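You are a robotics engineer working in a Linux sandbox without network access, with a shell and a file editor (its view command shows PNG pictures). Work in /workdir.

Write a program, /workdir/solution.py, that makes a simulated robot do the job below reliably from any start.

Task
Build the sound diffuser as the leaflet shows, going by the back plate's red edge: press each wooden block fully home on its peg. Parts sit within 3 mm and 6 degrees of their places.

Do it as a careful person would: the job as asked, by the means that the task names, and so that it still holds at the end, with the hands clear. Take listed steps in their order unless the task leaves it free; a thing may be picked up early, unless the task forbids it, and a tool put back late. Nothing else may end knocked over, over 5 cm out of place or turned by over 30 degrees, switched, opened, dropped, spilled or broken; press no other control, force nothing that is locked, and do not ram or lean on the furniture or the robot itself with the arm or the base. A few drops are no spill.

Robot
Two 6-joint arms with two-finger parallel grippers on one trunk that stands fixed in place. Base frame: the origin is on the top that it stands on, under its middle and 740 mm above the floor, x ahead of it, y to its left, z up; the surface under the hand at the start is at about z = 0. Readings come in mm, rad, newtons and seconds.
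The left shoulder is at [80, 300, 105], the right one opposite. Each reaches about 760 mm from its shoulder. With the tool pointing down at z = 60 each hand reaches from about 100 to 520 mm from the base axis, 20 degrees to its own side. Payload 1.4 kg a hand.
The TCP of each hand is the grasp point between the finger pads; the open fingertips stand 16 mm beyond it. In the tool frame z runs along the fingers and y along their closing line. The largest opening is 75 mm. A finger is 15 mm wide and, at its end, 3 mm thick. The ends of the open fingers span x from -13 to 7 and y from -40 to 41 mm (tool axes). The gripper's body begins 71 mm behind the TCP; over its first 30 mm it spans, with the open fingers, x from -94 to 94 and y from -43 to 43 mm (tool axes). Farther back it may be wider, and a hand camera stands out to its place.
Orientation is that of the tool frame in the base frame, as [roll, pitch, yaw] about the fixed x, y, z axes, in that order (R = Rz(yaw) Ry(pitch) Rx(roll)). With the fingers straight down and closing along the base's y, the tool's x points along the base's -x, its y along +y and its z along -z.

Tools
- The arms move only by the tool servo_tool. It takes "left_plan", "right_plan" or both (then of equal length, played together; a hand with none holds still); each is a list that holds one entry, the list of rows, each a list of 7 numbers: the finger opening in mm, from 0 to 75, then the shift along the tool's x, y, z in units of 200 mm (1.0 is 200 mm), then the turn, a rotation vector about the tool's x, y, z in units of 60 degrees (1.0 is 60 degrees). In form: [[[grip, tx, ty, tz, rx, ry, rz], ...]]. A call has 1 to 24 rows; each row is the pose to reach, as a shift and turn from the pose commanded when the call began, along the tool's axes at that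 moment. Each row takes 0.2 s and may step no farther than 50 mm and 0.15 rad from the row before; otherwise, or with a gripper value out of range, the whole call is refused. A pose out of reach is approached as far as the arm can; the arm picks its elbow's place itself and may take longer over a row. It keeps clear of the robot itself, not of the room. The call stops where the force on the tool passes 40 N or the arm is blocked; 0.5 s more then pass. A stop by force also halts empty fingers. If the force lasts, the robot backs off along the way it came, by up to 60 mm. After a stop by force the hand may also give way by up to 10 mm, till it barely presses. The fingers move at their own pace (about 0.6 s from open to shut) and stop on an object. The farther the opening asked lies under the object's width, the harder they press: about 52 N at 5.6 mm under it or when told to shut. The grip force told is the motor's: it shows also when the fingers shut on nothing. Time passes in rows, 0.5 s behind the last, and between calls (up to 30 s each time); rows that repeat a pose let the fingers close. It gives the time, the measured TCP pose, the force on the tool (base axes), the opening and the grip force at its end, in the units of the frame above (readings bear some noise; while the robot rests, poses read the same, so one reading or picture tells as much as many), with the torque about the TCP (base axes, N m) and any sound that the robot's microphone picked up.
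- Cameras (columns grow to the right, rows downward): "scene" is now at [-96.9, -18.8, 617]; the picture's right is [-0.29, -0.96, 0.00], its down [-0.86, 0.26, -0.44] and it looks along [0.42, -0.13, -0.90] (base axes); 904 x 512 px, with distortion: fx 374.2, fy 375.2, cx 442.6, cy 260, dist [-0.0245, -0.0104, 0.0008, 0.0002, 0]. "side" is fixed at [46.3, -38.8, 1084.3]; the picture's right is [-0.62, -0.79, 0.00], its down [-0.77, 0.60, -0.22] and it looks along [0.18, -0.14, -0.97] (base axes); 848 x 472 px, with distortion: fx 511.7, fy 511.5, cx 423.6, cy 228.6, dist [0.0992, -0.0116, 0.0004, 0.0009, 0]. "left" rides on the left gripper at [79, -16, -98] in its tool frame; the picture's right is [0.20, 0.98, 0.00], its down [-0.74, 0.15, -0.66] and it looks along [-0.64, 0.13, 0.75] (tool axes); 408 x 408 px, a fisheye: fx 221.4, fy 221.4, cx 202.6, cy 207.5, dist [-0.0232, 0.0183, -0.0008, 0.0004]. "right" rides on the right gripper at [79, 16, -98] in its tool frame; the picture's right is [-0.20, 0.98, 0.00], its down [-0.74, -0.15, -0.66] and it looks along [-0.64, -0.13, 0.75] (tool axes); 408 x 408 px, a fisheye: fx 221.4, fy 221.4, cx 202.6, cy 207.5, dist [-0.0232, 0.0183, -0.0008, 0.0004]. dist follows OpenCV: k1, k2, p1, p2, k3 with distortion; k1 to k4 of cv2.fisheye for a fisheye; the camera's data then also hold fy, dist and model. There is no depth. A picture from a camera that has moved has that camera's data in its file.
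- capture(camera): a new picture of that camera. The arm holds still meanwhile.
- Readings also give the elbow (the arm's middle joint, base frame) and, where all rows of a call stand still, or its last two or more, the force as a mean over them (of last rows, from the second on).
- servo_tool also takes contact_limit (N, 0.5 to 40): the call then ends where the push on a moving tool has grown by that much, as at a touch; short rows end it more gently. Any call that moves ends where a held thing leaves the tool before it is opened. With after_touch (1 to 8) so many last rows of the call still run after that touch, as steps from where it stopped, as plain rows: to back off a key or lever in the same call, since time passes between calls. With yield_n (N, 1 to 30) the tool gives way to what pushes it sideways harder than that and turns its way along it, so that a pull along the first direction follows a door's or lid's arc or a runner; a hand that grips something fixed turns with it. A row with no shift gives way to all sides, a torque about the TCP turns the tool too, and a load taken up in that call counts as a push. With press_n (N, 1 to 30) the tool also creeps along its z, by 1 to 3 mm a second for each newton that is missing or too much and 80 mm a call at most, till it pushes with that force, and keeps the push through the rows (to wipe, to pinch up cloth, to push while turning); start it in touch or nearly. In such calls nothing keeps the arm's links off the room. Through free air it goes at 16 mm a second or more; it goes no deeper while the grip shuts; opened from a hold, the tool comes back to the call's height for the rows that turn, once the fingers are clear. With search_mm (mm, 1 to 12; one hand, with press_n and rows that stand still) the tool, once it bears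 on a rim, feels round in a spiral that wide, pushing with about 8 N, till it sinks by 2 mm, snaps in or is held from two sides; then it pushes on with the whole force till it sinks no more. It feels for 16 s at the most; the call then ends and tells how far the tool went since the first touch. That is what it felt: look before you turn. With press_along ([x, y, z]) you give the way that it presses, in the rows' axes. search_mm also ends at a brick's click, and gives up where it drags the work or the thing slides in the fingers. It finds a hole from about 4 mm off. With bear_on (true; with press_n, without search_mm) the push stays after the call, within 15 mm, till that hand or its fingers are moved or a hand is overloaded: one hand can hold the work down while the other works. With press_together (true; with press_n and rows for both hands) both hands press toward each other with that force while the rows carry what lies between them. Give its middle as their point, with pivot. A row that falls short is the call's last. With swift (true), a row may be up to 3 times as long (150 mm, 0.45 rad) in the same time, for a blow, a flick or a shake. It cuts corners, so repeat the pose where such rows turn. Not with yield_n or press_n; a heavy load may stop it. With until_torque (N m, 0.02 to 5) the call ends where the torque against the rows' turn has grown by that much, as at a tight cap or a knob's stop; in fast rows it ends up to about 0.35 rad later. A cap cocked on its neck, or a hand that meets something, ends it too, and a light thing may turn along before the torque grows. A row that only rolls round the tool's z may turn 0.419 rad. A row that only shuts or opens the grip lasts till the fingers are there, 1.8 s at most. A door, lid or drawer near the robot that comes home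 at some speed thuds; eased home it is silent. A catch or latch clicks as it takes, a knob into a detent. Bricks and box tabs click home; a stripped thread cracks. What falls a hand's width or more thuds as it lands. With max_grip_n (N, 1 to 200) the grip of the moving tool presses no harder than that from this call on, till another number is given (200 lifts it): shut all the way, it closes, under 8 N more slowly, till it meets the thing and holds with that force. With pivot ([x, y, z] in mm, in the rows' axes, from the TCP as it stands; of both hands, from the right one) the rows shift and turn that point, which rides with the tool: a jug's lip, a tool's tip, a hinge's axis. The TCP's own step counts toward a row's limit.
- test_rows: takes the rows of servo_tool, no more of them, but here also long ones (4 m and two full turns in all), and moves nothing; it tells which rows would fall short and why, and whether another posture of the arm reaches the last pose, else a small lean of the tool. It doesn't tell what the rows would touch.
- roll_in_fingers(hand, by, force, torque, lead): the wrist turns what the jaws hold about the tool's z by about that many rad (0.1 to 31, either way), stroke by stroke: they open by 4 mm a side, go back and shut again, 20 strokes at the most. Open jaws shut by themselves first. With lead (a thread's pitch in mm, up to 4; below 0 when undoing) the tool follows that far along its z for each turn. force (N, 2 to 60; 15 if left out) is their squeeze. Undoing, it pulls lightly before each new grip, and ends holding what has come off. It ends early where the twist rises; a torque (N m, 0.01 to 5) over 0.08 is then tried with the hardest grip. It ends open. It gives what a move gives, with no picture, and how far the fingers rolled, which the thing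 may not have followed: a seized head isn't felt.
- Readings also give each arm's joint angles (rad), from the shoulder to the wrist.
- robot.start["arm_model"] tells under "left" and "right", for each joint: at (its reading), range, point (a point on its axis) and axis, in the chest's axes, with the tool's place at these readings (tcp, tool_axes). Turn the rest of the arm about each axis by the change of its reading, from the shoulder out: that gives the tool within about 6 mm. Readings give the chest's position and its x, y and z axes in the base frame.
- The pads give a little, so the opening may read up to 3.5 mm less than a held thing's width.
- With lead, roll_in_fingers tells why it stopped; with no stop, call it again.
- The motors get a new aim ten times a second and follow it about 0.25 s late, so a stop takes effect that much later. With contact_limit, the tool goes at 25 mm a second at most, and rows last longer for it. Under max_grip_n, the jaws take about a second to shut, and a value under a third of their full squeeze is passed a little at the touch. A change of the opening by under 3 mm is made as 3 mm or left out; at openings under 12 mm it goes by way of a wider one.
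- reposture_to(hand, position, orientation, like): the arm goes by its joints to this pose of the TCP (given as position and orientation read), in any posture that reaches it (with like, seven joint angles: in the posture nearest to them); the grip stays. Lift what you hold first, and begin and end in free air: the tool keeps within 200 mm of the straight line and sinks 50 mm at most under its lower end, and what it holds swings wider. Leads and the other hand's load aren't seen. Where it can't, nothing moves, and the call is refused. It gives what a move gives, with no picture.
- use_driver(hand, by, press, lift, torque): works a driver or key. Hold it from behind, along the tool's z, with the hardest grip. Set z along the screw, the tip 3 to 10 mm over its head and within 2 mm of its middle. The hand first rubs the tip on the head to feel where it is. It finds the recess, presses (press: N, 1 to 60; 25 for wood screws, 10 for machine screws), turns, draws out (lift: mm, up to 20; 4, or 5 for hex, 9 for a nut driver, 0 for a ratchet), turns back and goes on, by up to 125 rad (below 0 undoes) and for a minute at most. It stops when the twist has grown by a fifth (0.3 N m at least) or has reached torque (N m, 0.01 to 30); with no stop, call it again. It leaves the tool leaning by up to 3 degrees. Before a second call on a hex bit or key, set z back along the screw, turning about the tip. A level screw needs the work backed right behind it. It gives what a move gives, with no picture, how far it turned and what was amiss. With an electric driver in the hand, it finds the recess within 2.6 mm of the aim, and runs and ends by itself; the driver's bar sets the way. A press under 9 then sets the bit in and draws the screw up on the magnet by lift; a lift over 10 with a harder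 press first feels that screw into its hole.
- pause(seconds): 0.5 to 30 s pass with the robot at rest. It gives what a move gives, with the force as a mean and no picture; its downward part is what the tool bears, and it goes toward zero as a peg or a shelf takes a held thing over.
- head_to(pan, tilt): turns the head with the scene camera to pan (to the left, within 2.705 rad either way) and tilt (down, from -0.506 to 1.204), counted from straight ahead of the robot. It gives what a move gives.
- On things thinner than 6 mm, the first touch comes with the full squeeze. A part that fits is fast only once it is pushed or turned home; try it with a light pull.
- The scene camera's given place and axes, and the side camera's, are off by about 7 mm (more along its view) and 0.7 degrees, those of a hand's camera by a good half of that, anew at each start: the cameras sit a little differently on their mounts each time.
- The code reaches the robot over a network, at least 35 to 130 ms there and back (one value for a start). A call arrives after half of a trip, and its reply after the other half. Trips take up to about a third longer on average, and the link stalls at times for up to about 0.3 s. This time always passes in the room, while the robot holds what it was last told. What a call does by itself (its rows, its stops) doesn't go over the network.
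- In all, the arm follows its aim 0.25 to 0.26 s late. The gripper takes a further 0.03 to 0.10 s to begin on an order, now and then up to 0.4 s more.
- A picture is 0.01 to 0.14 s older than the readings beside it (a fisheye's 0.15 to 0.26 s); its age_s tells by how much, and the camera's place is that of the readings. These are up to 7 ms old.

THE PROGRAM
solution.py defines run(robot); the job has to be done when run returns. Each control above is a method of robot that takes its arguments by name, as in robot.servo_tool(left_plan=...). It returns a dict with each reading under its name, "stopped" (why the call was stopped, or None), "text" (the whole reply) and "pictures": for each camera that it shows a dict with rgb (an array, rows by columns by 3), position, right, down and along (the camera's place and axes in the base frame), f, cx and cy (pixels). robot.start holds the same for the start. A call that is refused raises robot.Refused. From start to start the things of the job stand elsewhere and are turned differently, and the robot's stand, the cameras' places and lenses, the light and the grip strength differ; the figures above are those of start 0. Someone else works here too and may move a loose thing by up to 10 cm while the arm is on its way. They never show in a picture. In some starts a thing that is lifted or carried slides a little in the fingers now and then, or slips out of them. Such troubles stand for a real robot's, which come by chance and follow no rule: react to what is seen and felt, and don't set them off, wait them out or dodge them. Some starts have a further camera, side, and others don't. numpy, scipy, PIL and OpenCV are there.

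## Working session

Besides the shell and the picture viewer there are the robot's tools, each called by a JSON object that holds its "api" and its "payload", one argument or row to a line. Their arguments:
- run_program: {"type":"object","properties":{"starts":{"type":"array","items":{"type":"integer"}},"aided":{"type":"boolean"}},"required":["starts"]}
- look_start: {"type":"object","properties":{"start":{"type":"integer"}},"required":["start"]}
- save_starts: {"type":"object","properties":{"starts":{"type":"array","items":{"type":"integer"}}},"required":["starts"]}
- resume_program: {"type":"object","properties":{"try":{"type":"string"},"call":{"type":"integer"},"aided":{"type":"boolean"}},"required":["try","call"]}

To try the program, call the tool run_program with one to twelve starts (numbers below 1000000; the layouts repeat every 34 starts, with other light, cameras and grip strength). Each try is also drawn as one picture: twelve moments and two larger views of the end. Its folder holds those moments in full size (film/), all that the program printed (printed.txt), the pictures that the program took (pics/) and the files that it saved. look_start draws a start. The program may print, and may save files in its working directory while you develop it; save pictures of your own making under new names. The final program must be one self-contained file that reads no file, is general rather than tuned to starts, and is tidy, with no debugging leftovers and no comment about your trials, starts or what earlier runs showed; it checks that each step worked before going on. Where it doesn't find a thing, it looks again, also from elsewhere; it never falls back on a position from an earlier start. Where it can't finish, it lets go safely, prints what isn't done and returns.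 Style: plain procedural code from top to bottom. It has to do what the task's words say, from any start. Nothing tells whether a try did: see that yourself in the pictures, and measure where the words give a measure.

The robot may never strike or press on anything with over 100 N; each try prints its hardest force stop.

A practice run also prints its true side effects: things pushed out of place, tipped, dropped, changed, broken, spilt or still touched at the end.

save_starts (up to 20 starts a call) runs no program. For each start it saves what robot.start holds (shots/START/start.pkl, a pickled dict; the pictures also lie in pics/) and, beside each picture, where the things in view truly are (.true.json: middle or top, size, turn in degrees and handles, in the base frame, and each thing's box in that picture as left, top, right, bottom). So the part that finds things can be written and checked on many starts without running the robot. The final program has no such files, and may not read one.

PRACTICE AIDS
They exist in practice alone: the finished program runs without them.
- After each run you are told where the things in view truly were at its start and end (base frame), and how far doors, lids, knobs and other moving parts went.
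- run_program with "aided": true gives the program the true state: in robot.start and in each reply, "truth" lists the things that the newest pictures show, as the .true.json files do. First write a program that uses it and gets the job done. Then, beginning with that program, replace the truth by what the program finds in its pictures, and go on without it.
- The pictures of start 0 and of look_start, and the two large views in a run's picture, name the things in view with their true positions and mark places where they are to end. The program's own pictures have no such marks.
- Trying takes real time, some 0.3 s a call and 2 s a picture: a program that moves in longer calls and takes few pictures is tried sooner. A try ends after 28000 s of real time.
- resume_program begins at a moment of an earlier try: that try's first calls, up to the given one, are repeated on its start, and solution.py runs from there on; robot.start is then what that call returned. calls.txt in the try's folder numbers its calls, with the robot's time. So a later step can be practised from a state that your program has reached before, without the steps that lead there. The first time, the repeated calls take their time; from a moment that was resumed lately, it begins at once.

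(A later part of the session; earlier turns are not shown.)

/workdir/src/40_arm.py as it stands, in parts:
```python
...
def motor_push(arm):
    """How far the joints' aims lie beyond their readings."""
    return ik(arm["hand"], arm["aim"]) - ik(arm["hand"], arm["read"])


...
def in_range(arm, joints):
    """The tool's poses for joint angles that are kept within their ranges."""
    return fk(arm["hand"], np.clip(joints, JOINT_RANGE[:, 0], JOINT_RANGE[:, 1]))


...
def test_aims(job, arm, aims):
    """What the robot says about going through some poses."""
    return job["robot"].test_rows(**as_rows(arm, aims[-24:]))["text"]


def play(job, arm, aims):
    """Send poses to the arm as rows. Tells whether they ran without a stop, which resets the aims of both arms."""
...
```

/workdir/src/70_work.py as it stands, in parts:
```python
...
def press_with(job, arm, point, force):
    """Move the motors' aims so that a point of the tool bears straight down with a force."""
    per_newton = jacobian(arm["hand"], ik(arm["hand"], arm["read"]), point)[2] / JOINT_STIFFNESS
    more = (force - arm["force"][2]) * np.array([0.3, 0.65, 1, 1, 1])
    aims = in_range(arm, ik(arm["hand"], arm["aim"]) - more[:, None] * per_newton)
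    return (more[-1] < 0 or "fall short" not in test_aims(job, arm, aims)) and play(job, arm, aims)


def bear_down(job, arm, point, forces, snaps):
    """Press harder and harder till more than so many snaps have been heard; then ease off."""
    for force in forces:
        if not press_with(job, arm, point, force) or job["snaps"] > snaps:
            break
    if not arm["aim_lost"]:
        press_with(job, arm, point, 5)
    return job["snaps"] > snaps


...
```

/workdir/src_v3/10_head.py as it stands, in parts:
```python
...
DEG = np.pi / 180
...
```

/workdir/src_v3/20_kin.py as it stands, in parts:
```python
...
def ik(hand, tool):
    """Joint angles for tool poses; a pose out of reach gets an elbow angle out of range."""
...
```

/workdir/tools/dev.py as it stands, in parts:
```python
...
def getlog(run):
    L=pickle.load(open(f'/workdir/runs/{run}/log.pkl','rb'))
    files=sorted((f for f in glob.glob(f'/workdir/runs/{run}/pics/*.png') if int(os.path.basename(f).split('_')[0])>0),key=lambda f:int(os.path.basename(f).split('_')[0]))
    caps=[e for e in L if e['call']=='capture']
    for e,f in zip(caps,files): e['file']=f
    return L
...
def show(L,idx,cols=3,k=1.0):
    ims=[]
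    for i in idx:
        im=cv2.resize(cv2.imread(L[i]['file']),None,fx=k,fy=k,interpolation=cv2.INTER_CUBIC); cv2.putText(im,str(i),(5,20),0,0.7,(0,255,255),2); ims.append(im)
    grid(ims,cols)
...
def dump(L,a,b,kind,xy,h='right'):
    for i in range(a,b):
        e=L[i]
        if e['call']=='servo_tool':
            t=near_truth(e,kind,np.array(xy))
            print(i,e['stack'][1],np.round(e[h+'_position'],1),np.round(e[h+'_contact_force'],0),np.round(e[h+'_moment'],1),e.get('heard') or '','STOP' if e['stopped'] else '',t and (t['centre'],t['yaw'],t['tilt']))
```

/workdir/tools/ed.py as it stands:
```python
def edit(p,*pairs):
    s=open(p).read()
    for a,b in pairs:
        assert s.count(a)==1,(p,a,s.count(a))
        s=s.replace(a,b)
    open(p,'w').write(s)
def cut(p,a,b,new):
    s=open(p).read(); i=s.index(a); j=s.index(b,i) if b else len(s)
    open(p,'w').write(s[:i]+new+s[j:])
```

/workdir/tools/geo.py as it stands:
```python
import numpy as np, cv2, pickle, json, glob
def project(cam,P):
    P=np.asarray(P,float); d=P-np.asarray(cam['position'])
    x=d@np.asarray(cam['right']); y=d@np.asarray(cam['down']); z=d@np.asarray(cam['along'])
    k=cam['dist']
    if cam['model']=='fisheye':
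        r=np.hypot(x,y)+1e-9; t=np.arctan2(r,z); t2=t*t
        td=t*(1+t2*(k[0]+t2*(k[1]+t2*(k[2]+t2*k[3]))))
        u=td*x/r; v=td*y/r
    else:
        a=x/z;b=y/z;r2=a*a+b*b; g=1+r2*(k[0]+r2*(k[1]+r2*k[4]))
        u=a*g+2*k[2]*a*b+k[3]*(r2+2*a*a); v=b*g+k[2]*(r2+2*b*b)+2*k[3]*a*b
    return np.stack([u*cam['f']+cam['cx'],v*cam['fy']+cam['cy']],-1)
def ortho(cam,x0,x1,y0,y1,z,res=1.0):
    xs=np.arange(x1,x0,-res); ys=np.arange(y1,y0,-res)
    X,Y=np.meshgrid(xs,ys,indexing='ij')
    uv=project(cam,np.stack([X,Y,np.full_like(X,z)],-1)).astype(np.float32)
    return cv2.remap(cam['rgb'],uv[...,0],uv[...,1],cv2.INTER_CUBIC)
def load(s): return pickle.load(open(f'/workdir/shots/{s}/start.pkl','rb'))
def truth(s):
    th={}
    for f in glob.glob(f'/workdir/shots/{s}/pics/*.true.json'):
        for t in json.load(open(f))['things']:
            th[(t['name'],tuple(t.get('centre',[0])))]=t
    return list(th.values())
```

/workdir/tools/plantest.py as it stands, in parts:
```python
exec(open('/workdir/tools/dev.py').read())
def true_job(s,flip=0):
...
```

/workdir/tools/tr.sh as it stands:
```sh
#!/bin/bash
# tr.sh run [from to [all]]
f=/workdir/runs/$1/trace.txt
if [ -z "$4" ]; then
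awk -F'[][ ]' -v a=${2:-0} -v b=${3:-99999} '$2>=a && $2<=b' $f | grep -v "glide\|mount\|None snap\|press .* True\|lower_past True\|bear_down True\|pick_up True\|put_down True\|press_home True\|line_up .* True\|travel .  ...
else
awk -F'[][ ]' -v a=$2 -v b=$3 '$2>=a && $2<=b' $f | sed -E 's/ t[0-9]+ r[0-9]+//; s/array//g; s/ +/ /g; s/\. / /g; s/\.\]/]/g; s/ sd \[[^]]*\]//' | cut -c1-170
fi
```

```bash
cd /workdir && cat > /tmp/a.py <<'E'
exec(open('/workdir/tools/dev.py').read())
L=getlog('019_start33')
dump(L,112,173,'beige',(227,-184))
for i in range(118,128):
    print(i,L[i]['call'],repr(L[i].get('heard')), [l for l in L[i].get('text','').split('\n') if 'heard' in l or 'sound' in l])
print(L[125]['text'])
print(set(str(e.get('heard')) for e in L))
E
OMP_NUM_THREADS=1 python3 /tmp/a.py; cat runs/019_start33/printed.txt; ls runs/019_start33
```

```text
113 follow [ 228.8 -186.8   84.5] [-0.  0.  2.] [-0.1  0.  -0. ]   ([227.0, -184.0, 74.0], -90.0, 2)
115 follow [ 229.4 -185.7   68.3] [0. 2. 2.] [-0.1  0.  -0. ]   ([228.0, -183.0, 58.0], -90.0, 2)
116 follow [ 230.8 -185.5   70.5] [-0. -2. -3.] [0.1 0.  0.1]   ([230.0, -183.0, 60.0], -90.0, 2)
118 follow [ 228.6 -184.6   71.6] [-0. -1. -2.] [-0.  -0.1 -0. ]   ([228.0, -182.0, 61.0], -90.0, 2)
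120 follow [ 228.2 -183.3   60.8] [ 0. -2. 12.] [-0.2 -0.  -0.1]   ([228.0, -181.0, 51.0], -89.0, 2)
121 wiggle [ 227.6 -185.4   54.3] [ 1. -1.  4.] [0.1 0.  0. ]   ([228.0, -182.0, 45.0], -89.0, 3)
123 press_with [ 224.2 -188.6   48.7] [-0. -1. 25.] [ 0.4 -0.3 -0.1]   ([228.0, -182.0, 44.0], -89.0, 2)
125 press_with [ 223.7 -189.3   46.9] [-2. -0. 32.] [ 0.4 -0.4 -0.2]   ([228.0, -183.0, 43.0], -89.0, 0)
126 press_with [ 226.1 -186.8   51.3] [-1. -1. 11.] [ 0.1 -0.1 -0. ]   ([228.0, -183.0, 43.0], -89.0, 0)
127 set_grip [ 222.  -192.6   45.4] [-0. -0.  9.] [ 0.1 -0.4 -0. ]   ([228.0, -183.0, 43.0], -89.0, 0)
129 follow [ 223.9 -192.2  106.8] [-1.  1. -3.] [0. 0. 0.]   ([227.0, -183.0, 43.0], -90.0, 0)
131 set_grip [ 224.  -192.1  107.1] [-0. -0. -2.] [-0. -0.  0.]   ([227.0, -183.0, 43.0], -90.0, 0)
132 follow [ 230.4 -186.6  106.7] [-2. -2. -2.] [ 0.   0.1 -0. ]   ([227.0, -183.0, 43.0], -90.0, 0)
135 follow [ 229.  -184.4   85.3] [-0.  0.  1.] [-0.1  0.  -0.1]   ([227.0, -183.0, 43.0], -90.0, 0)
137 follow [ 230.6 -184.4   71.9] [ 2. -1.  4.] [-0.   0.1  0. ]   ([227.0, -183.0, 43.0], -90.0, 0)
139 press_with [ 228.4 -186.    67.6] [ 2. -1. 27.] [0.1 0.1 0. ]   ([227.0, -183.0, 43.0], -90.0, 0)
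141 press_with [ 228.1 -186.1   67.2] [ 2. -1. 37.] [0.1 0.  0. ]   ([227.0, -183.0, 43.0], -90.0, 0)
143 press_with [ 230.9 -184.5   71.9] [ 0. -1.  4.] [-0.  0.  0.]  STOP ([227.0, -183.0, 43.0], -90.0, 0)
144 follow [ 230.5 -184.9  109.8] [ 0. -1. -3.] [ 0. -0.  0.]   ([227.0, -183.0, 43.0], -90.0, 0)
146 follow [ 233.1 -184.7  105.5] [3. 2. 2.] [0.  0.1 0. ]   ([227.0, -183.0, 43.0], -90.0, 0)
149 follow [ 231.1 -184.3   84.8] [-0. -1.  2.] [0.  0.1 0.1]   ([227.0, -183.0, 43.0], -90.0, 0)
151 follow [ 229.9 -184.7   71.7] [2. 0. 6.] [0.  0.1 0. ]   ([227.0, -183.0, 43.0], -90.0, 0)
153 press_with [ 227.9 -186.5   67.6] [ 0.  0. 25.] [0.1 0.  0. ]   ([227.0, -183.0, 43.0], -90.0, 0)
155 press_with [ 227.8 -186.9   67.2] [ 0. -0. 37.] [ 0.1 -0.  -0. ]   ([227.0, -183.0, 43.0], -90.0, 0)
157 press_with [ 229.9 -185.2   71.4] [-1.  0.  7.] [0.1 0.  0. ]  STOP ([227.0, -183.0, 43.0], -90.0, 0)
158 follow [ 227.4 -187.1  107.6] [ 1. -0. -2.] [ 0. -0.  0.]   ([227.0, -183.0, 43.0], -90.0, 0)
160 follow [ 229.  -183.8  103.8] [ 0. -1.  2.] [-0.1  0.  -0. ]   ([227.0, -183.0, 43.0], -90.0, 0)
163 follow [ 229.3 -184.1   83.8] [1. 1. 1.] [ 0.   0.1 -0. ]   ([227.0, -183.0, 43.0], -90.0, 0)
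165 follow [ 230.5 -184.9   72.1] [-1.  2.  3.] [-0.  0. -0.]   ([227.0, -183.0, 43.0], -90.0, 0)
167 press_with [ 227.7 -186.    67.7] [ 0.  0. 27.] [ 0.  -0.1  0. ]   ([227.0, -183.0, 43.0], -90.0, 0)
169 press_with [ 227.5 -186.2   67.3] [-0.  2. 38.] [ 0.  -0.1 -0. ]   ([227.0, -183.0, 43.0], -90.0, 0)
171 press_with [ 229.9 -184.3   71.9] [-2.  0.  6.] [ 0. -0. -0.]  STOP ([227.0, -183.0, 43.0], -90.0, 0)
172 follow [ 228.8 -185.7  108.8] [ 1.  0. -2.] [ 0. -0.  0.]   ([227.0, -183.0, 43.0], -90.0, 0)
118 servo_tool None []
119 capture None []
120 servo_tool None []
121 servo_tool None []
122 test_rows None []
123 servo_tool None []
124 test_rows None []
125 servo_tool None []
126 servo_tool None []
127 servo_tool None []
t: 179.4
left_position: [302.1, 391.2, 200.7]
left_orientation: [3.127, 0.435, -2.84]
left_contact_force: [0.3, -0.4, 0.5]
left_mean force: [0.52, 0.15, -0.11]
left_moment: [0.02, -0.06, 0.02]
left_width: 75.1
left_finger_force: 0.0
left_joint angles: [-0.356, -0.241, 0.0, 1.747, 1.203, 1.562, -0.049]
left_elbow: [19.9, 285.0, 360.9]
right_position: [223.7, -189.3, 46.9]
right_orientation: [-3.089, -0.114, 1.581]
right_contact_force: [-1.5, -0.4, 32.5]
right_mean force: [-1.0, 0.18, 32.39]
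right_moment: [0.42, -0.39, -0.16]
right_width: 41.3
right_finger_force: 59.3
right_joint angles: [0.272, -0.305, 0.0, 2.423, 1.045, 1.449, 1.829]
right_elbow: [3.1, -316.0, 357.0]
right joints allow a turn about the tool's z of: [0.175, -1.92]
chest position: [0.1, 0.0, 105.0]
chest axes: [[1.0, 0.0, 0.0003], [0.0, 1.0, -0.0002], [-0.0003, 0.0002, 1.0]]
head pan, tilt: [-0.298, 1.051]
{'None', 'snap'}
Pressed, but not heard to snap home: (row, column) [(3, 2)]
calls.txt
film
film.png
log.pkl
pics
printed.txt
solution.py
trace.txt
```

```bash
cd /workdir && cat > /tmp/a.py <<'E'
import pickle,glob,os,numpy as np
Z={'beige':42.5,'orange':55,'teal':67.5,'brown':80}
for run in sorted(glob.glob('/workdir/runs/01[4-9]_*')):
    if not os.path.exists(run+'/log.pkl'): continue
    if 'bear_down False' not in open(run+'/trace.txt').read(): continue
    L=pickle.load(open(run+'/log.pkl','rb'))
    import re
    for line in open(run+'/trace.txt'):
        if 'bear_down False' in line:
            i=int(line[1:].split()[0])
            e=L[i]
            if not e.get('truth'): continue
            if 'tamp' in e['stack']: continue
            h=[k for k in e['kw'] if k.endswith('_plan')]
            h=h[0][:-5] if h else 'right'
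            xy=np.array(e[h+'_position'][:2])
            out=[]
            for j in range(i-5,min(i+22,len(L))):
                f=L[j]
                if f['call']!='servo_tool' or not f.get('truth'): continue
                c=[t for t in f['truth'] if 'block' in t['name']]
                t=min(c,key=lambda t:np.linalg.norm(np.array(t['centre'][:2])-xy))
                if 'press_with' in f['stack'] or f.get('heard') or 'set_grip' in f['stack']:
                    out.append('%d:%s F%.0f z%.0f t%d%s'%(j,f['stack'][1][:3],f[h+'_contact_force'][2],t['centre'][2],t['tilt'],' SNAP' if f.get('heard') else ''))
            print(os.path.basename(run),t['name'][:6],' | '.join(out))
E
OMP_NUM_THREADS=1 python3 /tmp/a.py
```

```text
018_start16 orange 181:pre F4 z57 t1 | 182:set F3 z57 t0 | 185:set F-3 z57 t0 | 193:pre F23 z55 t0 SNAP | 194:pre F10 z55 t0 | 196:set F-3 z55 t0
019_start22 beige  118:pre F24 z47 t2 | 120:pre F32 z46 t2 | 121:pre F11 z47 t2 | 122:set F8 z44 t0 | 125:set F-3 z44 t0 | 133:pre F24 z43 t0 SNAP | 134:pre F12 z43 t0 | 136:set F-2 z43 t0
019_start24 brown  643:pre F25 z81 t3 | 645:pre F34 z81 t3 | 646:pre F10 z81 t3 | 647:set F1 z82 t3 | 650:set F-3 z82 t0 | 658:pre F23 z80 t0 SNAP | 659:pre F10 z80 t0 | 661:set F1 z80 t0
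019_start33 beige  123:pre F25 z44 t2 | 125:pre F32 z43 t0 | 126:pre F11 z43 t0 | 127:set F9 z43 t0 | 131:set F-2 z43 t0 | 139:pre F27 z43 t0 | 141:pre F37 z43 t0 | 143:pre F4 z43 t0
019_start33 brown  774:pre F26 z81 t3 | 776:pre F34 z81 t3 | 777:pre F7 z81 t3 | 778:set F2 z83 t8 | 782:set F-0 z83 t8
```

```bash
cd /workdir && tools/tr.sh 019_start22 515 570 all | cut -c1-150; tools/tr.sh 019_start33 745 790 all | cut -c1-150
```

```text
[515] glide True off [ 0.2 -0.4 -3.8 -0.4 0.2 0.1] push [-0.3 -1.2 0.3 -0.8 -0.5 -0.5] F [6 2 2]
[516] look r miss [ 0.3 0.2 -0.1 -0.1 -0.1 0.1] sup 0.82/1 held [25.6 -0.4 37.7] 0.80
[516] line_up 55 True [-0 1.5 4.3 0.5 -0.1 -0.2]
[517] glide True off [ 0.1 -1.1 -2 -0.5 0.1 -0 ] push [-0.3 -1.3 0.5 -0.9 1.2 0.9] F [5 2 2]
[517] lower_past True
[518] glide True off [-0.7 0.2 -0.6 0 0.3 -0 ] push [ 0.5 -1.3 0.6 -0.9 1.2 0.8] F [ 5 -1 1]
[519] look r miss [ 0.2 -0.4 0 0 0 0 ] sup 0.81/1 held [25.6 -0.4 37.8] 0.76
[519] line_up 30 True [ 1.3 0.4 0.5 0.1 -0.3 0 ]
[520] glide True off [ 0.5 2.1 -0.2 0.2 -0.2 0.3] push [ 0.3 -1.3 0.6 -0.7 1.1 -0.6] F [6 0 1]
[520] lower_past True
[521] glide True off [ 0.4 0.6 -1.7 -0.2 -0.1 0.1] push [-0.4 -1.5 0.5 0.7 -0.5 -0.5] F [5 2 2]
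[522] look r miss [-0.1 0 0 -0.1 0 -0 ] sup 0.81/1 held [25.6 -0.4 37.8] 0.73
[522] line_up 15 True [-0.4 0.3 1.8 0.3 0.1 -0.1]
[523] glide True off [-0.3 -0.4 1.3 0.2 -0.3 0.1] push [-0.3 -1.1 0.5 -0.8 1 -0.3] F [5 0 2]
[523] lower_past True
[524] ! servo_tool ['press_with', 'bear_down', 'press_home', 'carry_out'] None snap
[525] press 30 True F [ 5 3 24]
[526] press 5 True F [2 2 7]
[526] bear_down True
[528] glide True off [-2.9 -5.2 -2.1 -1.3 0.7 -0.3] push [-0.1 0.7 -1.3 0.7 -0.1 0.5] F [-4 0 -4]
[528] press_home True
[528] PLAN (1, 0) brown [ 270 -431 62] z [-0 0 1] sock 9.4 right cost 0.6 lean 30 -> (1, 0) lean 30
[531] travel r True [ 266 -431 169] off [ 2.3 2.4 3.8 -0.5 -0.6 -0.2]
[533] look r miss [-0.4 0.4 -0.6 0.6 0 -0.2] sup 0.86/1 
[534] glide True off [-2 -2.8 0.7 -0.1 -0.2 -0.8] push [-0.4 -0.8 0.8 -0.7 -0.5 -0.6] F [ 3 -2 2]
[535] look r miss [ 0.2 0.2 -0.6 0.1 -0 0.2] sup 0.87/1 
[536] glide True off [ 1 0.9 0.2 -0.1 -0.2 -0.1] push [ 0.3 -0.6 0.7 -0.4 -0.4 0.4] F [ 2 -3 3]
[538] glide True off [-1.3 0.6 -2.4 0.3 0.6 -0.4] push [ 0.2 0.6 -1.5 1.3 -0.1 -0 ] F [-1 2 -4]
[539] mount [0.4] [-0.5 1 7.2 0.7 -0.1 0.4]
[539] pick_up True
[540] travel r True [313 -34 240] off [-3.2 0.2 -4.8 0.2 0.5 0.3]
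[543] look r miss [-1.5 0.9 0.3 -0.2 -0.5 0.2] sup 0.81/1 held [20.9 -0.3 42.2] 0.84
[544] glide True off [ 1 -1.5 -3.5 -1 0.6 -0.3] push [-0.4 -1.7 1 -1.3 0.1 -0.6] F [3 5 2]
[545] look r miss [0.2 0.1 0 0 0 0.1] sup 0.82/1 held [20.9 -0.4 42.3] 0.85
[547] look r miss [ 0.4 -0.4 0 0 -0 -0 ] sup 0.82/1 held [20.9 -0.3 42.3] 0.83
[547] line_up 80 True [ 1 1.4 -0.1 0 -0 0.1]
[548] glide True off [ 0.2 0.6 -1.5 -0.1 -0 -0 ] push [ 0.3 -1.5 0.7 -1 0.1 0.5] F [3 4 2]
[548] lower_past True
[549] glide True off [ 0.4 -0.7 -0.6 -0 0.1 -0 ] push [ 0.4 -1.4 0.6 -0.9 0 0.7] F [3 4 2]
[550] look r miss [ 0.5 -0.1 -0.5 -0.1 0 -0.1] sup 0.80/1 held [21 -0.3 42.3] 0.81
[550] line_up 30 True [-0.7 1.1 0.9 0.1 0 0 ]
[551] glide True off [ 0.5 -1.2 0.2 -0 0 -0.1] push [ 0.5 -1.2 0.7 -1 -0 0.7] F [4 5 2]
[551] lower_past True
[552] glide True off [ 0 -0.1 -1.5 -0.2 0 -0.2] push [ 0.5 0.8 -1.2 -1 0.1 -0.8] F [-2 -5 -3]
[553] look r miss [ 0 0.4 -0.3 -0 -0.1 0 ] sup 0.80/1 held [24.6 -0.2 44.4] 0.81
[555] look r miss [ 0.5 -0.3 -0.3 -0.1 -0.1 -0.1] sup 0.79/1 held [24.6 -0.2 44.3] 0.77
[557] look r miss [-0.3 0.3 0.1 0 -0 0.1] sup 0.81/1 held [24.6 -0.3 44.4] 0.80
[559] look r miss [ 0.2 0 -0.1 -0 -0 -0 ] sup 0.79/1 held [24.7 -0.3 44.4] 0.77
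[561] look r miss [ 0.2 0.1 -0 -0 -0.1 -0 ] sup 0.80/1 held [24.6 -0.3 44.4] 0.80
[563] look r miss [-0 0.3 -0.1 0 -0 -0 ] sup 0.79/1 held [24.6 -0.3 44.4] 0.79
[564] line_up 15 False [ 3.1 0.4 1.3 -0 -0.5 0.1]
[565] glide True off [ 0.8 -2.4 -3.5 -0.4 0.1 -0.1] push [-0.7 1 -2 2.2 -1.9 -0.9] F [-3 -2 -5]
[565] RETRY
[566] glide True off [-1.4 -2.4 -3.6 -0.9 0.8 0.2] push [ 0.4 0.6 0.6 -1.8 -1.8 -0.5] F [0 0 4]
[567] look r miss [-0.4 -0.1 0.4 0 -0 0 ] sup 0.79/1 held [24.6 -0.3 44.4] 0.78
[569] look r miss [-0.3 0.3 -0.3 0 0.1 0 ] sup 0.79/1 held [24.6 -0.3 44.4] 0.78
[745] travel r True [ 217 -137 262] off [-1.7 -1.8 -2.9 -0.7 0.7 0.1]
[747] look r miss [-1.2 -0.8 -1.2 -1.2 -0.5 0.5] sup 0.77/1 held [24.6 -0.6 36.6] 0.74
[748] glide True off [-2.1 -1.2 -1.5 0 0.8 0.2] push [-0.1 -0.5 0.4 -0.7 0.1 0.7] F [-0 3 2]
[749] look r miss [-0.4 1 -0.3 -0.1 -0.1 0.1] sup 0.82/1 held [24.6 -0.6 36.6] 0.72
[751] look r miss [ 0.3 -0 -0.4 -0.1 -0.1 -0.1] sup 0.83/1 held [24.6 -0.7 36.6] 0.77
[753] look r miss [-0.2 0.1 0 -0 -0 -0 ] sup 0.83/1 held [24.6 -0.7 36.6] 0.74
[753] line_up 105 True [-0.2 -0 0.5 -0.1 0.1 -0.1]
[754] glide True off [ 0 -0.9 -0.7 -0.2 -0.1 0 ] push [-0.2 -0.5 0.3 -0.7 -1.3 -0.2] F [-0 3 2]
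[754] lower_past True
[755] glide True off [-0.6 -0.4 -1.2 -0.1 0.2 0.1] push [-0.2 -0.6 0.2 -0.7 0.4 -0.1] F [-2 3 1]
[756] look r miss [ 0.2 0.2 -0 0.1 0 0 ] sup 0.81/1 held [24.7 -0.7 36.6] 0.75
[756] line_up 80 True [ 0.9 -0.4 1.2 0 -0.3 -0.2]
[757] glide True off [ 0.2 -0.7 -0.2 0.2 0.2 -0.1] push [-0 -0.4 0.3 -0.6 -1.4 0.6] F [0 1 2]
[757] lower_past True
[758] glide True off [-0.1 -0.5 1.2 -0.2 -0.2 0.1] push [ 0.3 -0.6 0.6 -1 -1.2 -0.5] F [1 2 2]
[759] look r miss [ 0.9 -0.5 -0.1 -0.1 -0 -0.2] sup 0.77/1 held [24.7 -0.7 36.6] 0.74
[761] look r miss [-0.3 0.5 0.4 0.2 0.1 0.3] sup 0.83/1 held [24.7 -0.7 36.6] 0.70
[761] line_up 55 True [ 1.4 -0.9 -0.3 -0.2 -0.6 -0.3]
[762] glide True off [-0.4 1.6 -0.1 0.1 0 0.2] push [ 0.4 -0.7 0.7 -0.8 -1.2 0.6] F [2 3 1]
[762] lower_past True
[763] glide True off [ 0.1 -0.3 1.1 0.2 -0.1 -0.1] push [ 0.4 -0.7 0.8 -0.9 -1.2 0.5] F [0 1 2]
[764] look r miss [ 1 -0.1 -0.7 -0.2 -0.2 -0.3] sup 0.83/1 held [24.8 -0.7 36.6] 0.71
[764] line_up 30 True [-1.2 0.7 -0.9 -0 0.3 0.2]
[765] glide True off [-0.6 -0.1 -0.5 0.3 0.1 -0.1] push [ 0.3 -0.4 0.5 -0.7 0.2 0.4] F [2 2 2]
[765] lower_past True
[766] glide True off [-0.3 -1.6 -1.1 -0.6 0.2 0.3] push [-0.1 -0.5 0.4 -0.9 0.2 0 ] F [-1 2 2]
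[767] look r miss [-0 0.1 0 0.1 0 0.1] sup 0.80/1 held [26 0.2 33.6] 0.74
[769] look r miss [ 0.4 -0.1 0.1 0.1 -0.1 -0.1] sup 0.78/1 held [26 0.2 33.6] 0.73
[769] line_up 15 True [ 0.5 0.6 0.9 0.4 0.1 -0.4]
[770] glide True off [-0.7 -1.1 10.2 0.8 -0.5 0.1] push [-0.5 0.6 1.9 -2.4 0.5 0.6] F [-3 1 10]
[771] WIGGLE True [ 0.6 -0 -5.1]
[772] WIGGLE True [ 0.2 -0.1 -3.7]
[772] lower_past True
[774] press 30 True F [ 1 5 26]
[776] press 35 True F [-0 2 34]
[777] press 5 True F [-0 2 7]
[777] bear_down False
[780] glide True off [ 0 -0.3 -0.1 -0.1 0.1 0.3] push [ 0 0.5 -1.3 0.6 -0.3 0.3] F [-1 -2 -4]
[781] look r miss [-0.4 0.1 0.3 0 0.2 -0.2] sup 0.80/1 
[781] seat_error 8.59579523107386
[781] press_home False
[783] glide True off [-1 1 1 0 -0 0.4] push [-0.1 0.5 -1 1.8 -0.4 0.3] F [ 1 -2 -3]
[783] let_go None
[784] travel r True [ 71 -565 200] off [-2.1 -0.5 1.2 -0.3 0.4 -0.2]
[785] found 1 in 1 least 0.15
[787] travel l True [ 237 -228 230] off [-3.8 -1.5 3.1 -0.1 -0.2 -0.6]
[788] look l miss [-0.3 1.4 0.3 0.7 -0.6 0 ] sup 0.71/1 
[788] found 1 in 2 least 0.26
[790] travel l True [307 393 200] off [-0 -2.3 1.1 0.4 -0.2 0.1]
```

```bash
cd /workdir && cat > /tmp/a.py <<'E'
exec(open('/workdir/tools/dev.py').read())
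L=getlog('019_start22')
dump(L,544,600,'brown',(317,-44))
L2=getlog('019_start33')
print()
dump(L2,762,783,'brown',(227,-139))
show(L,[550,553,559,563,567,569],3,1.2)
E
OMP_NUM_THREADS=1 python3 /tmp/a.py
```

```text
544 follow [313.9 -36.9 208.3] [3. 5. 2.] [-0.   0.1  0. ]   ([318.0, -44.0, 157.0], -90.0, 1)
546 follow [310.2 -35.5 212.1] [4. 4. 3.] [-0.1  0.1  0. ]   ([317.0, -44.0, 160.0], -90.0, 0)
548 follow [311.6 -33.6 195.5] [3. 4. 2.] [-0.1  0.   0. ]   ([318.0, -42.0, 144.0], -90.0, 0)
549 follow [309.6 -34.5 161.5] [3. 4. 2.] [-0.1  0.   0. ]   ([316.0, -44.0, 110.0], -90.0, 1)
551 follow [309.3 -34.3 147.7] [4. 5. 2.] [-0.1  0.1  0. ]   ([316.0, -44.0, 96.0], -90.0, 1)
552 follow [310.  -33.6 145.7] [-2. -5. -3.] [-0.  0. -0.]   ([317.0, -43.0, 90.0], -90.0, 1)
554 follow [306.5 -33.  150.9] [3. 2. 1.] [0.  0.1 0. ]   ([316.0, -42.0, 94.0], -89.0, 4)
556 follow [308.1 -35.  150.8] [1. 4. 1.] [ 0.   0.1 -0. ]   ([316.0, -42.0, 94.0], -89.0, 4)
558 follow [308.2 -35.6 150.7] [-0.  5.  3.] [-0.   0.1 -0.1]   ([316.0, -43.0, 94.0], -89.0, 4)
560 follow [308.4 -35.8 150.6] [0. 6. 2.] [-0.   0.2 -0.1]   ([316.0, -43.0, 94.0], -89.0, 4)
562 follow [308.7 -36.2 150.4] [-0.  6.  2.] [ 0.   0.2 -0.1]   ([317.0, -43.0, 94.0], -89.0, 4)
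564 follow [308.9 -36.5 150.3] [-2.  5.  2.] [-0.   0.2 -0.1]   ([317.0, -43.0, 94.0], -89.0, 4)
565 follow [308.9 -39.2 156. ] [-3. -2. -5.] [ 0.2  0.  -0. ]   ([317.0, -47.0, 100.0], -89.0, 4)
566 follow [307.5 -36.4 147.2] [0. 0. 4.] [ 0.   0.3 -0. ]   ([317.0, -46.0, 92.0], -89.0, 4)
568 follow [307.7 -36.  149.2] [ 1.  1. -2.] [-0.1  0.2  0.1]   ([317.0, -46.0, 92.0], -89.0, 4)
570 follow [307.3 -34.7 149.7] [ 1.  1. -2.] [-0.   0.1  0. ]   ([317.0, -44.0, 93.0], -89.0, 4)
572 follow [308.8 -36.7 149.6] [-1.  1. -3.] [ 0.   0.1 -0.2]   ([317.0, -44.0, 93.0], -89.0, 4)
574 follow [308.9 -36.7 149.7] [-2. -0. -4.] [ 0.1  0.1 -0.1]   ([317.0, -44.0, 93.0], -89.0, 4)
576 follow [308.8 -36.7 149.9] [-2.  0. -4.] [ 0.   0.1 -0.1]   ([317.0, -44.0, 93.0], -89.0, 4)
578 follow [308.8 -36.8 150. ] [-1.  2. -3.] [ 0.   0.1 -0.1]   ([317.0, -44.0, 93.0], -89.0, 4)
579 follow [308.7 -38.4 158.1] [-4. -3. -4.] [0.2 0.  0. ]   ([317.0, -46.0, 102.0], -89.0, 4)
580 follow [308.9 -36.8 150.6] [2. 4. 2.] [-0.  0. -0.]   ([317.0, -44.0, 94.0], -89.0, 4)
582 follow [309.  -37.2 150.6] [2. 5. 1.] [-0.   0.2  0. ]   ([317.0, -44.0, 94.0], -89.0, 4)
584 follow [309.3 -37.3 150.6] [0. 4. 1.] [-0.   0.2 -0. ]   ([317.0, -44.0, 94.0], -89.0, 4)
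586 follow [309.3 -37.3 150.6] [1. 3. 1.] [ 0.   0.2 -0.1]   ([317.0, -44.0, 94.0], -89.0, 4)
588 follow [309.3 -37.3 150.5] [1. 3. 1.] [ 0.   0.2 -0. ]   ([317.0, -44.0, 94.0], -89.0, 4)
590 follow [309.3 -37.4 150.5] [-0.  3.  2.] [ 0.   0.2 -0.1]   ([317.0, -44.0, 94.0], -89.0, 4)
592 follow [309.3 -37.4 150.5] [0. 3. 1.] [ 0.   0.2 -0.1]   ([317.0, -44.0, 94.0], -89.0, 4)
593 follow [309.2 -39.5 156.1] [-4. -3. -5.] [ 0.1  0.  -0. ]   ([317.0, -47.0, 100.0], -89.0, 4)
594 follow [307.3 -36.6 147.6] [0. 0. 3.] [-0.1  0.2  0. ]   ([317.0, -46.0, 92.0], -89.0, 4)
596 follow [307.5 -36.3 147.5] [ 0. -0.  2.] [-0.1  0.2  0.1]   ([317.0, -46.0, 92.0], -89.0, 4)
598 follow [307.7 -31.4 148.5] [-2. -5. -4.] [-0.1  0.   0.1]   ([317.0, -41.0, 92.0], -89.0, 4)

762 follow [ 228.6 -141.5  164.4] [2. 3. 1.] [-0.   0.1  0.1]   ([227.0, -139.0, 120.0], 90.0, 1)
763 follow [ 227.6 -140.3  155.6] [0. 1. 2.] [-0.1  0.1  0. ]   ([226.0, -138.0, 111.0], 90.0, 1)
765 follow [ 225.8 -139.2  138.9] [2. 2. 2.] [-0.  -0.   0.1]   ([224.0, -137.0, 94.0], 90.0, 1)
766 follow [ 228.1 -142.8  138.4] [-1.  2.  2.] [-0.1  0.  -0. ]   ([226.0, -140.0, 94.0], 90.0, 1)
768 follow [ 232.2 -142.5  137.1] [-2. -2. -4.] [-0.1 -0.  -0.1]   ([229.0, -140.0, 93.0], 90.0, 2)
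770 follow [ 232.3 -143.6  132.8] [-3.  1. 10.] [-0.2  0.4 -0. ]   ([229.0, -140.0, 89.0], 90.0, 2)
771 wiggle [ 231.3 -144.3  127.5] [1. 2. 1.] [ 0.  -0.1  0. ]   ([228.0, -140.0, 84.0], 90.0, 2)
772 wiggle [ 231.8 -144.5  125.9] [1. 2. 5.] [ 0.  -0.1  0. ]   ([228.0, -140.0, 82.0], 90.0, 3)
774 press_with [ 228.5 -148.7  119.2] [ 1.  5. 26.] [-0.4 -0.4 -0.1]   ([228.0, -140.0, 81.0], 90.0, 3)
776 press_with [ 228.3 -149.3  118.8] [-0.  2. 34.] [-0.2 -0.5  0. ]   ([228.0, -140.0, 81.0], 90.0, 3)
777 press_with [ 230.5 -146.3  124.4] [-0.  2.  7.] [ 0.  -0.2 -0.1]   ([228.0, -140.0, 81.0], 90.0, 3)
778 set_grip [ 219.3 -155.1  112.3] [0. 2. 2.] [ 0.  -0.1 -0.1]   ([225.0, -144.0, 83.0], 90.0, 8)
780 follow [ 218.7 -154.7  182.5] [-1. -2. -4.] [0. 0. 0.]   ([225.0, -144.0, 83.0], 90.0, 8)
782 set_grip [ 218.9 -155.   182.5] [ 1. -0. -0.] [-0. -0. -0.]   ([225.0, -144.0, 83.0], 90.0, 8)
```

View /workdir/v/a.png

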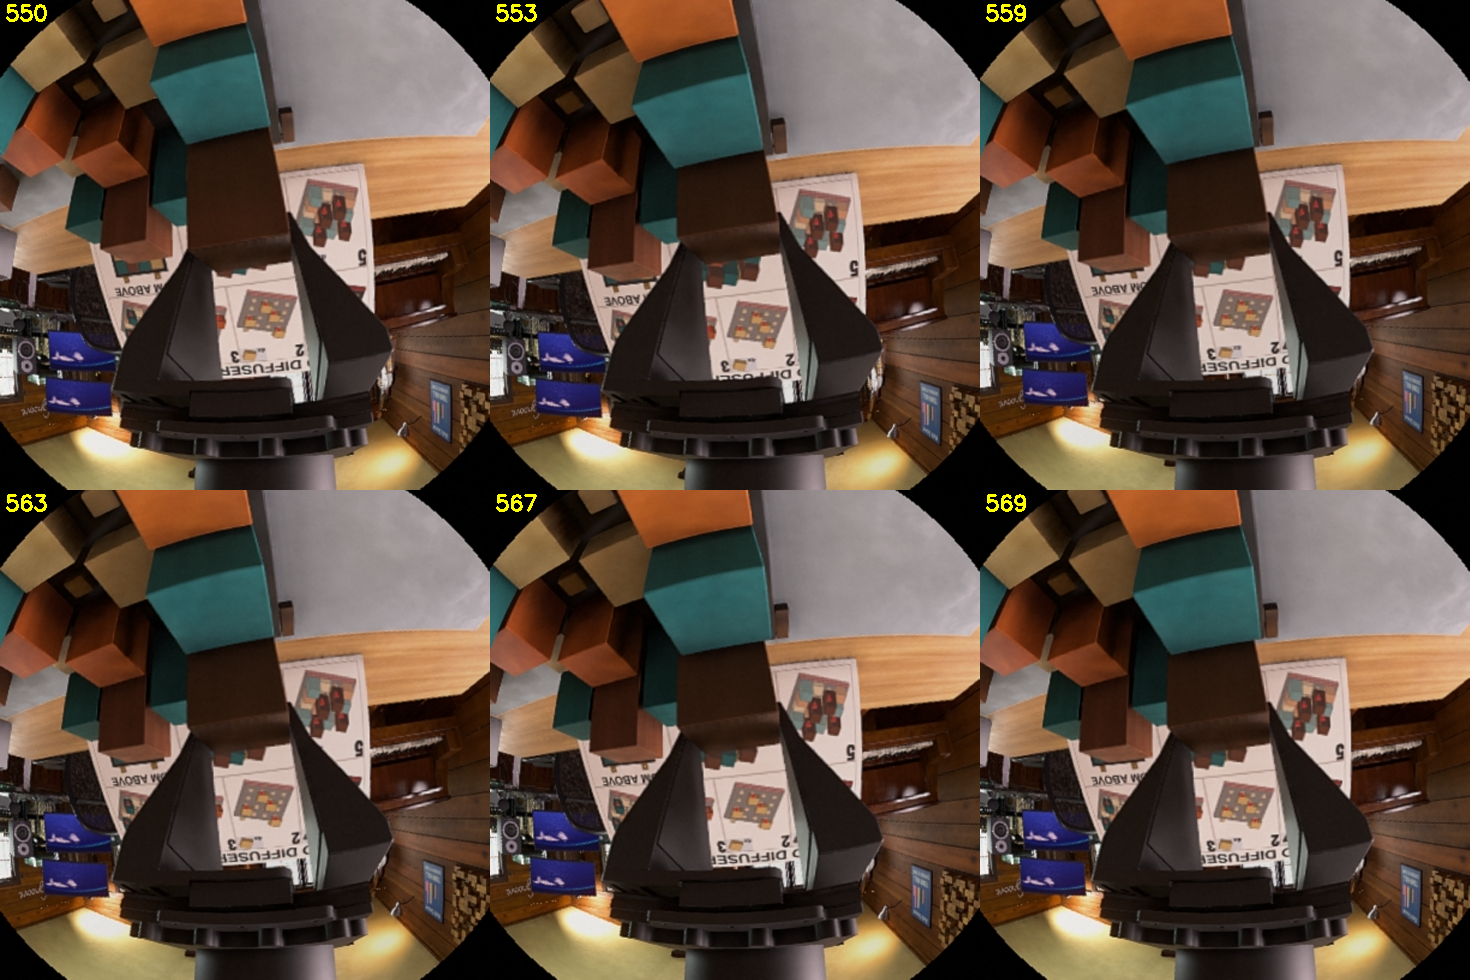

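```bash
cd /workdir && tools/tr.sh 019_start27 752 775 all | cut -c1-250; cat > /tmp/a.py <<'E'
exec(open('/workdir/tools/dev.py').read())
L=getlog('019_start27')
for i in range(756,770):
    e=L[i]
    if e['call']=='servo_tool':
        print(i,e['stack'][1:3],[ (np.round(e[h+'_position'],1),np.round(e[h+'_contact_force']),e[h+'_width']) for h in ('right',)],e['stopped'])
E
OMP_NUM_THREADS=1 python3 /tmp/a.py; tools/tr.sh 019_start30 195 225 all | cut -c1-250;  tools/tr.sh 019_start30 425 450 all | cut -c1-250
```

```text
[752] glide True off [ 0.1 -1.1 -0.5 -0.1 0 -0.2] push [-0.5 -0.9 0.6 -1 1 -0.7] F [2 3 2]
[752] lower_past True
[753] glide True off [-1.1 -0.4 -0.4 -0.1 -0.2 -0.2] push [ 0.2 -0.5 0.2 -0.8 -0.3 0.2] F [4 1 2]
[754] look r miss [ 0.4 -0.1 -0.1 -0.1 0 0 ] sup 0.81/1 held [22.3 0.2 42.4] 0.83
[754] line_up 30 True [-0.2 0 0.2 0.2 0.2 0.2]
[755] glide True off [-0.5 -0.4 -1.9 -0.2 0.1 0.3] push [-0.4 -0.9 0.3 -0.8 0.8 -0.3] F [2 2 1]
[755] lower_past True
[756] glide True off [-0.4 -1.7 -2.4 -0.3 0.4 -0.3] push [-0.3 -0.9 -1.2 0.5 0.8 -0.5] F [-2 0 -4]
[757] look r miss [0.2 0.4 0.2 0.1 0 0.1] sup 0.83/1 held [22.4 0.2 42.4] 0.80
[759] look r miss [ 0.2 -0.2 -0.2 -0 0.1 -0 ] sup 0.81/1 held [22.4 0.2 42.4] 0.73
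[759] line_up 15 True [ 0 0.3 0.7 0.1 -0.1 -0.1]
[760] glide True off [ 0.3 -0.4 8.9 0.9 -0.5 -0.2] push [-0.3 -0.1 1.5 -2 0.7 0.4] F [1 0 7]
[761] WIGGLE True [ 2.3 1.9 -3.1]
[761] lower_past True
[762] ! servo_tool ['press_with', 'bear_down', 'press_home', 'carry_out'] None snap
[763] press 30 True F [ 1 4 24]
[764] press 5 True F [ 0 3 10]
[764] bear_down True
[764] ! servo_tool ['set_grip', 'press_home', 'carry_out', 'fill_cell'] stopped in row 1 (right hand): the force on the tool passed its limit at 40 N (the readings are fr
[767] glide True off [ 0.3 -1.7 -2 -0.5 -0.1 0.1] push [ 0 0.8 -1.1 0.5 0.2 0.4] F [-2 -1 -4]
[767] press_home True
[769] travel r True [ 93 -563 200] off [-1.5 -1.8 -1.3 0.1 0.3 0 ]
[769] END [(0, 0), (0, 1), (0, 2), (0, 3), (1, 0), (1, 2), (1, 3), (2, 0), (2, 1), (2, 2), (2, 3), (3, 0), (3, 1), (3, 2), (3, 3)]
756 ['follow', 'glide'] [(array([223.1, -87. , 147.5]), array([-2.,  0., -4.]), 41.4)] None
758 ['follow', 'line_up'] [(array([223.7, -86.7, 148.2]), array([-1.,  0., -3.]), 41.4)] None
760 ['follow', 'glide'] [(array([223.7, -86.1, 142.9]), array([1., 0., 7.]), 41.2)] None
761 ['wiggle', 'lower_past'] [(array([221. , -88.7, 136.6]), array([1., 1., 1.]), 41.2)] None
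763 ['press_with', 'bear_down'] [(array([219.1, -92.2, 125.7]), array([ 1.,  4., 24.]), 41.2)] None
764 ['press_with', 'bear_down'] [(array([220.7, -89.8, 131.8]), array([ 0.,  3., 10.]), 41.2)] None
765 ['set_grip', 'press_home'] [(array([216.9, -95.7, 125.9]), array([-1., -0.,  0.]), 53.2)] stopped in row 1 (right hand): the force on the tool passed its limit at 40 N (the readings are from after the stop); the commanded pose is now the measured one
767 ['follow', 'glide'] [(array([216.8, -97.2, 183.9]), array([-2., -1., -4.]), 53.2)] None
768 ['follow', 'follow'] [(array([ 316. , -362.5,  191.9]), array([-3.,  2., -3.]), 53.2)] None
769 ['follow', 'follow'] [(array([  86.8, -573.7,  203.2]), array([-0.,  4., -4.]), 53.2)] None
[196] travel r True [ 104 -507 67] off [-1.5 1.1 -1.5 0.2 0.2 -0.2]
[198] look r miss [-0.4 -0.7 -0.9 0.4 -0.1 0.1] sup 0.84/1 
[199] glide True off [-0.4 2 -0.5 0.4 0.3 -0.1] push [-0.2 0.7 0.5 -0.8 1 0.4] F [0 1 2]
[200] look r miss [ 0.1 -0.1 0.1 -0.2 -0 0.2] sup 0.85/1 
[201] glide True off [ 0.4 0.1 -0.3 0.2 0.2 -0.2] push [-0.2 0.6 0.6 -0.7 0.9 -0.7] F [-0 1 2]
[203] glide True off [-2.2 -4.9 -1.2 -0.8 0.1 0 ] push [-0.1 -1.3 -0.3 2.1 0.8 -0.5] F [ 1 0 -2]
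[204] mount [0.4] [-3.3 0.4 5.7 -0.1 0.1 0.2]
[204] pick_up True
[206] ! servo_tool ['follow', 'follow', 'follow', 'travel'] None None right hand out of reach, approached as far as the arm can: row 6 (row 6: the arm can't take that pos
[208] travel r False [ 386 -356 97] off [-173.6 -32.3 316.3 -5.5 -39.5 -31.1]
[208] avoid False
[208] put_down False
[209] glide True off [-0.7 -0.7 0.5 -0.4 -0.3 -0.4] push [-4.2 0.9 -1.5 1.7 4.8 0.2] F [-0 -0 -4]
[213] travel r True [390 157 98] off [-6.3 1.5 4.3 0.2 -0.5 0.7]
[215] look r miss [ 3.2 0.6 2.1 0.2 -0.4 -0.4] sup 0.89/1 held [12.1 -0.2 16.8] 0.93
[216] glide True off [-0.9 2.2 -2.5 -0.4 -0 -0.1] push [ 0.2 1.1 -1.2 0.3 -0.3 -0.7] F [-5 -6 -3]
[217] look r miss [ 0.9 -0.8 -0.5 0 0.2 -0 ] sup 0.83/1 held [12 -0.2 16.8] 0.96
[218] glide True off [ 0.9 0.3 2.4 0.3 0.1 -0 ] push [ 0 1.2 1 -0.9 0.5 -0.6] F [2 1 4]
[220] glide True off [ 0.3 1.2 -4.8 -0.2 0 0.4] push [-0 -1.3 -0.8 1.2 0.4 -0.3] F [-0 -1 -2]
[220] put_down True
[222] glide True off [ 0.2 -0.7 8.1 0.9 -0.8 -0.1] push [-0 2.2 -1.8 2.8 0.5 -0.5] F [-6 -6 -2]
[222] let_go None
[225] travel r True [ 88 -570 200] off [-0.3 -1.4 -0.1 -0.1 0.3 0.3]
[426] travel r True [198 9 131] off [-0.5 0.6 1.4 0.6 -0.2 0.2]
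[428] look r miss [ 0.9 -0.7 0.4 0.1 -0 -0.1] sup 0.89/1 
[429] glide True off [ 0.9 1.6 -2.1 0.1 0.1 -0.1] push [ 0.2 0.8 0.8 -0.5 0.6 -0.5] F [1 1 1]
[430] look r miss [ 0.1 0.1 -1.1 -0.2 0 -0 ] sup 0.80/1 
[431] glide True off [ 0.4 -1.2 -2.2 -0.3 -0.2 -0 ] push [ 0.1 0.9 0.4 -0.4 -0.5 0.3] F [0 1 2]
[433] glide True off [ 1.1 0.9 -0.1 -0.2 -0 0.1] push [ 0.1 0.4 -0.3 1 -0.4 0.4] F [-2 -5 -4]
[434] mount [0.3] [-3 0.7 6 -0.1 0.1 0.4]
[434] pick_up True
[434] travel r False [ 196 -496 111] off [ 2.4 503 17.6 15.9 88.6 -16.4]
[434] avoid False
[434] put_down False
[435] glide True off [ 0.2 0.3 0 0 0.1 -0.1] push [ 0.1 0.7 -0.8 2 -0.4 0.3] F [-2 -4 -2]
[438] travel r True [314 98 87] off [-2.5 2.8 -1.6 -0.3 0.2 0.3]
[440] look r miss [ 0.9 -0.6 0.7 0.2 0.3 0.2] sup 0.90/1 held [-27.9 -0.4 15 ] 0.80
[441] glide True off [-1.6 -1.4 -4.3 -1 0.7 0.1] push [-0.4 -1.9 1.4 -1.6 -0.6 0.3] F [4 4 1]
[442] look r miss [-0.8 0.5 -0.4 -0.1 -0 0 ] sup 0.90/1 held [-27.9 -0.4 15.1] 0.85
[443] glide True off [-2 0.2 1.6 0 -0.1 0.2] push [-0.6 -1.3 1.2 -1.6 -0.6 0.3] F [3 7 2]
[445] glide True off [ 2 0.2 4.5 0.8 -0.4 -0.3] push [-0.3 1.1 -0.9 2 -0.5 0.3] F [-4 -7 -2]
[445] put_down True
[447] glide True off [ 0 -0.4 -3.1 -0.7 0.3 -0 ] push [ 0.2 -1.8 -0.4 0.3 -0.5 0.3] F [ 2 0 -3]
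[448] glide True off [-1.3 -1.7 5.1 0.1 0 0 ] push [ 0.2 0.4 0.6 1 -0.6 0.3] F [-2 -4 -3]
[448] let_go None
[450] travel r True [ 88 -570 200] off [-1.6 0.1 2.8 -1 -0 0.1]
```

```bash
cd /workdir && cat > /tmp/a.py <<'E'
exec(open('/workdir/tools/dev.py').read())
import sys
rows=[]
for run in sorted(glob.glob('/workdir/runs/'+sys.argv[1]+'*')):
    L=pickle.load(open(run+'/log.pkl','rb'))
    for i,e in enumerate(L):
        if e['call']=='servo_tool' and e['stack'][1:3]==['set_grip','press_home']:
            h=[k for k in e['kw'] if k.endswith('_plan')][0][:-5]
            p=L[i-1]
            if p['call']!='servo_tool': continue
            arm=e['job']['arms'][h]
            push=motor_push(arm)/DEG
            d=np.array(e[h+'_position'])-p[h+'_position']
            rows.append(np.r_[np.linalg.norm(d[:2]),d[2],p[h+'_contact_force'][2],e[h+'_contact_force'][2],np.linalg.norm(e[h+'_contact_force'][:2]),push])
rows=np.array(rows); print(len(rows))
print('lat dz Fbefore Fafter Flat push')
for q in (5,25,50,75,95,100): print(q,np.percentile(rows,q,axis=0))
print(np.percentile(np.abs(rows[:,5:]),[50,90,100],axis=0))
E
OMP_NUM_THREADS=1 python3 /tmp/a.py 019
```

```text
151
lat dz Fbefore Fafter Flat push
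5 [  1.9  -15.75   6.75   0.4    0.41  -0.48   0.99   1.37  -0.39  -2.91  -0.72]
25 [  5.51 -11.7    7.95   1.45   0.76  -0.28   1.39   1.65   0.75  -0.54  -0.43]
50 [ 7.82 -9.1   8.9   2.    1.28 -0.1   1.67  1.89  1.83  0.26 -0.19]
75 [11.43 -7.3   9.7   4.    1.89  0.11  1.88  2.23  3.95  0.95  0.17]
95 [16.89 -2.4  11.05  8.    3.27  0.3   2.32  2.7   7.86  2.03  0.47]
100 [21.61  2.   12.7  11.6   4.56  0.46  2.73  3.61 11.17  3.97  0.96]
[[ 0.21  1.67  1.89  1.83  0.78  0.31]
 [ 0.41  2.22  2.45  6.14  2.29  0.62]
 [ 0.62  2.73  3.61 11.17  5.89  1.08]]
```

```bash
cd /workdir && cp -r src src_v4 && python3 - <<'E'
import sys; sys.path.insert(0,'tools')
from ed import *
edit('src/70_work.py',
('''    return (more[-1] < 0 or "fall short" not in test_aims(job, arm, aims)) and play(job, arm, aims)
''','''    return "fall short" not in test_aims(job, arm, aims) and play(job, arm, aims)


def ease_off(job, arm):
    """Take the push out of the joints, so that the hand doesn't jump when it lets go."""
    for _ in range(2):
        if not arm["aim_lost"]:
            play(job, arm, in_range(arm, ik(arm["hand"], arm["read"]) + np.outer((0.5, 0, 0), motor_push(arm))))
'''),
('''    if not arm["aim_lost"]:
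        press_with(job, arm, point, 5)
    return''','''    ease_off(job, arm)
    return'''))
E
cat tools/build.sh; cat exp/trace.py | head -60; tools/build.sh spy trace
```

```text
#!/bin/bash
cd /workdir; python3 - "$@" <<'P'
import glob,sys
parts=[open(f).read().strip('\n') for f in sorted(glob.glob('src/*.py'))+['exp/%s.py'%x for x in sys.argv[1:]]]
open('solution.py','w').write('\n\n\n'.join(parts)+'\n')
P
python3 -c "import solution" && wc -l solution.py
def _plan(r,job,cell):
    if r['cost']==np.inf: say('PLAN',cell,None); return
    b=r['block']; say('PLAN',cell,b['kind'],b['pose'][:3,3].round(),'z',b['pose'][:3,2].round(1),'sock %.1f'%b['socket'],r['hand'],'cost %.1f'%r['cost'],'SKEW %s'%fmt(r['skew'])[2:] if r['skew'].any() else '','lean %.0f'%(np.arccos(-(b['pose']@r['grasp'])[2,2])/DEG),'->',r['cell'] or (r['target'][:3,3].round(),r['target'][:3,2].round(1)),'lean %.0f'%(np.arccos(-(r['target']@r['grasp'])[2,2])/DEG))
wrap('plan_move',_plan)
def simple(name): wrap(name,lambda r,*a,**k: say('',name,r if not isinstance(r,list) else len(r)))
for n in ('pick_up','put_down','press_home','bear_down','tamp','let_go','survey','inspect_ends','avoid','seat_error','lower_past'): simple(n)
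def _line(r,job,arm,goal,tol): say('  line_up','%.0f'%(goal[2,3]-arm['held']['half'][2]-PLATE_TOP),r,fmt(foot_miss(arm,goal)))
wrap('line_up',_line)
def _wig(r,job,arm,place): say('  WIGGLE',r,fmt(foot_miss(arm,place))[:3])
wrap('wiggle',_wig)
_again=find_again
def find_again(job,view,b):
    p=b['pose']; r=_again(job,view,b)
    if not r or b['pose'] is not p: say(' again',b['kind'],r,p[:3,3].round(),p[:3,2].round(1),'->',b['pose'][:3,3].round(),b['pose'][:3,2].round(1),'rating %.2f sup %.2f'%(b['rating'],b['support']))
    return r
def _rise(r,job,arm,h):
    if h==10: say('  RETRY')
wrap('rise',_rise)
def _room(r,*a,**k):
    if not r: say('  no room')
wrap('has_room',_room)
def _press(r,job,arm,point,force): say('   press',force,r,'F',arm['force'].round())
wrap('press_with',_press)
def _glide(r,job,arm,tool,*a,**k): say('   glide',r,'off',fmt(offset(true_tool(arm),tool)),'push',motor_push(arm)/DEG,'F',arm['force'].round())
wrap('glide',_glide)
_run=run
def run(robot):
    try: _run(Spy(robot))
    finally:
        save()
        say('END',sorted(JOB[0]['done']))
2010 solution.py
```

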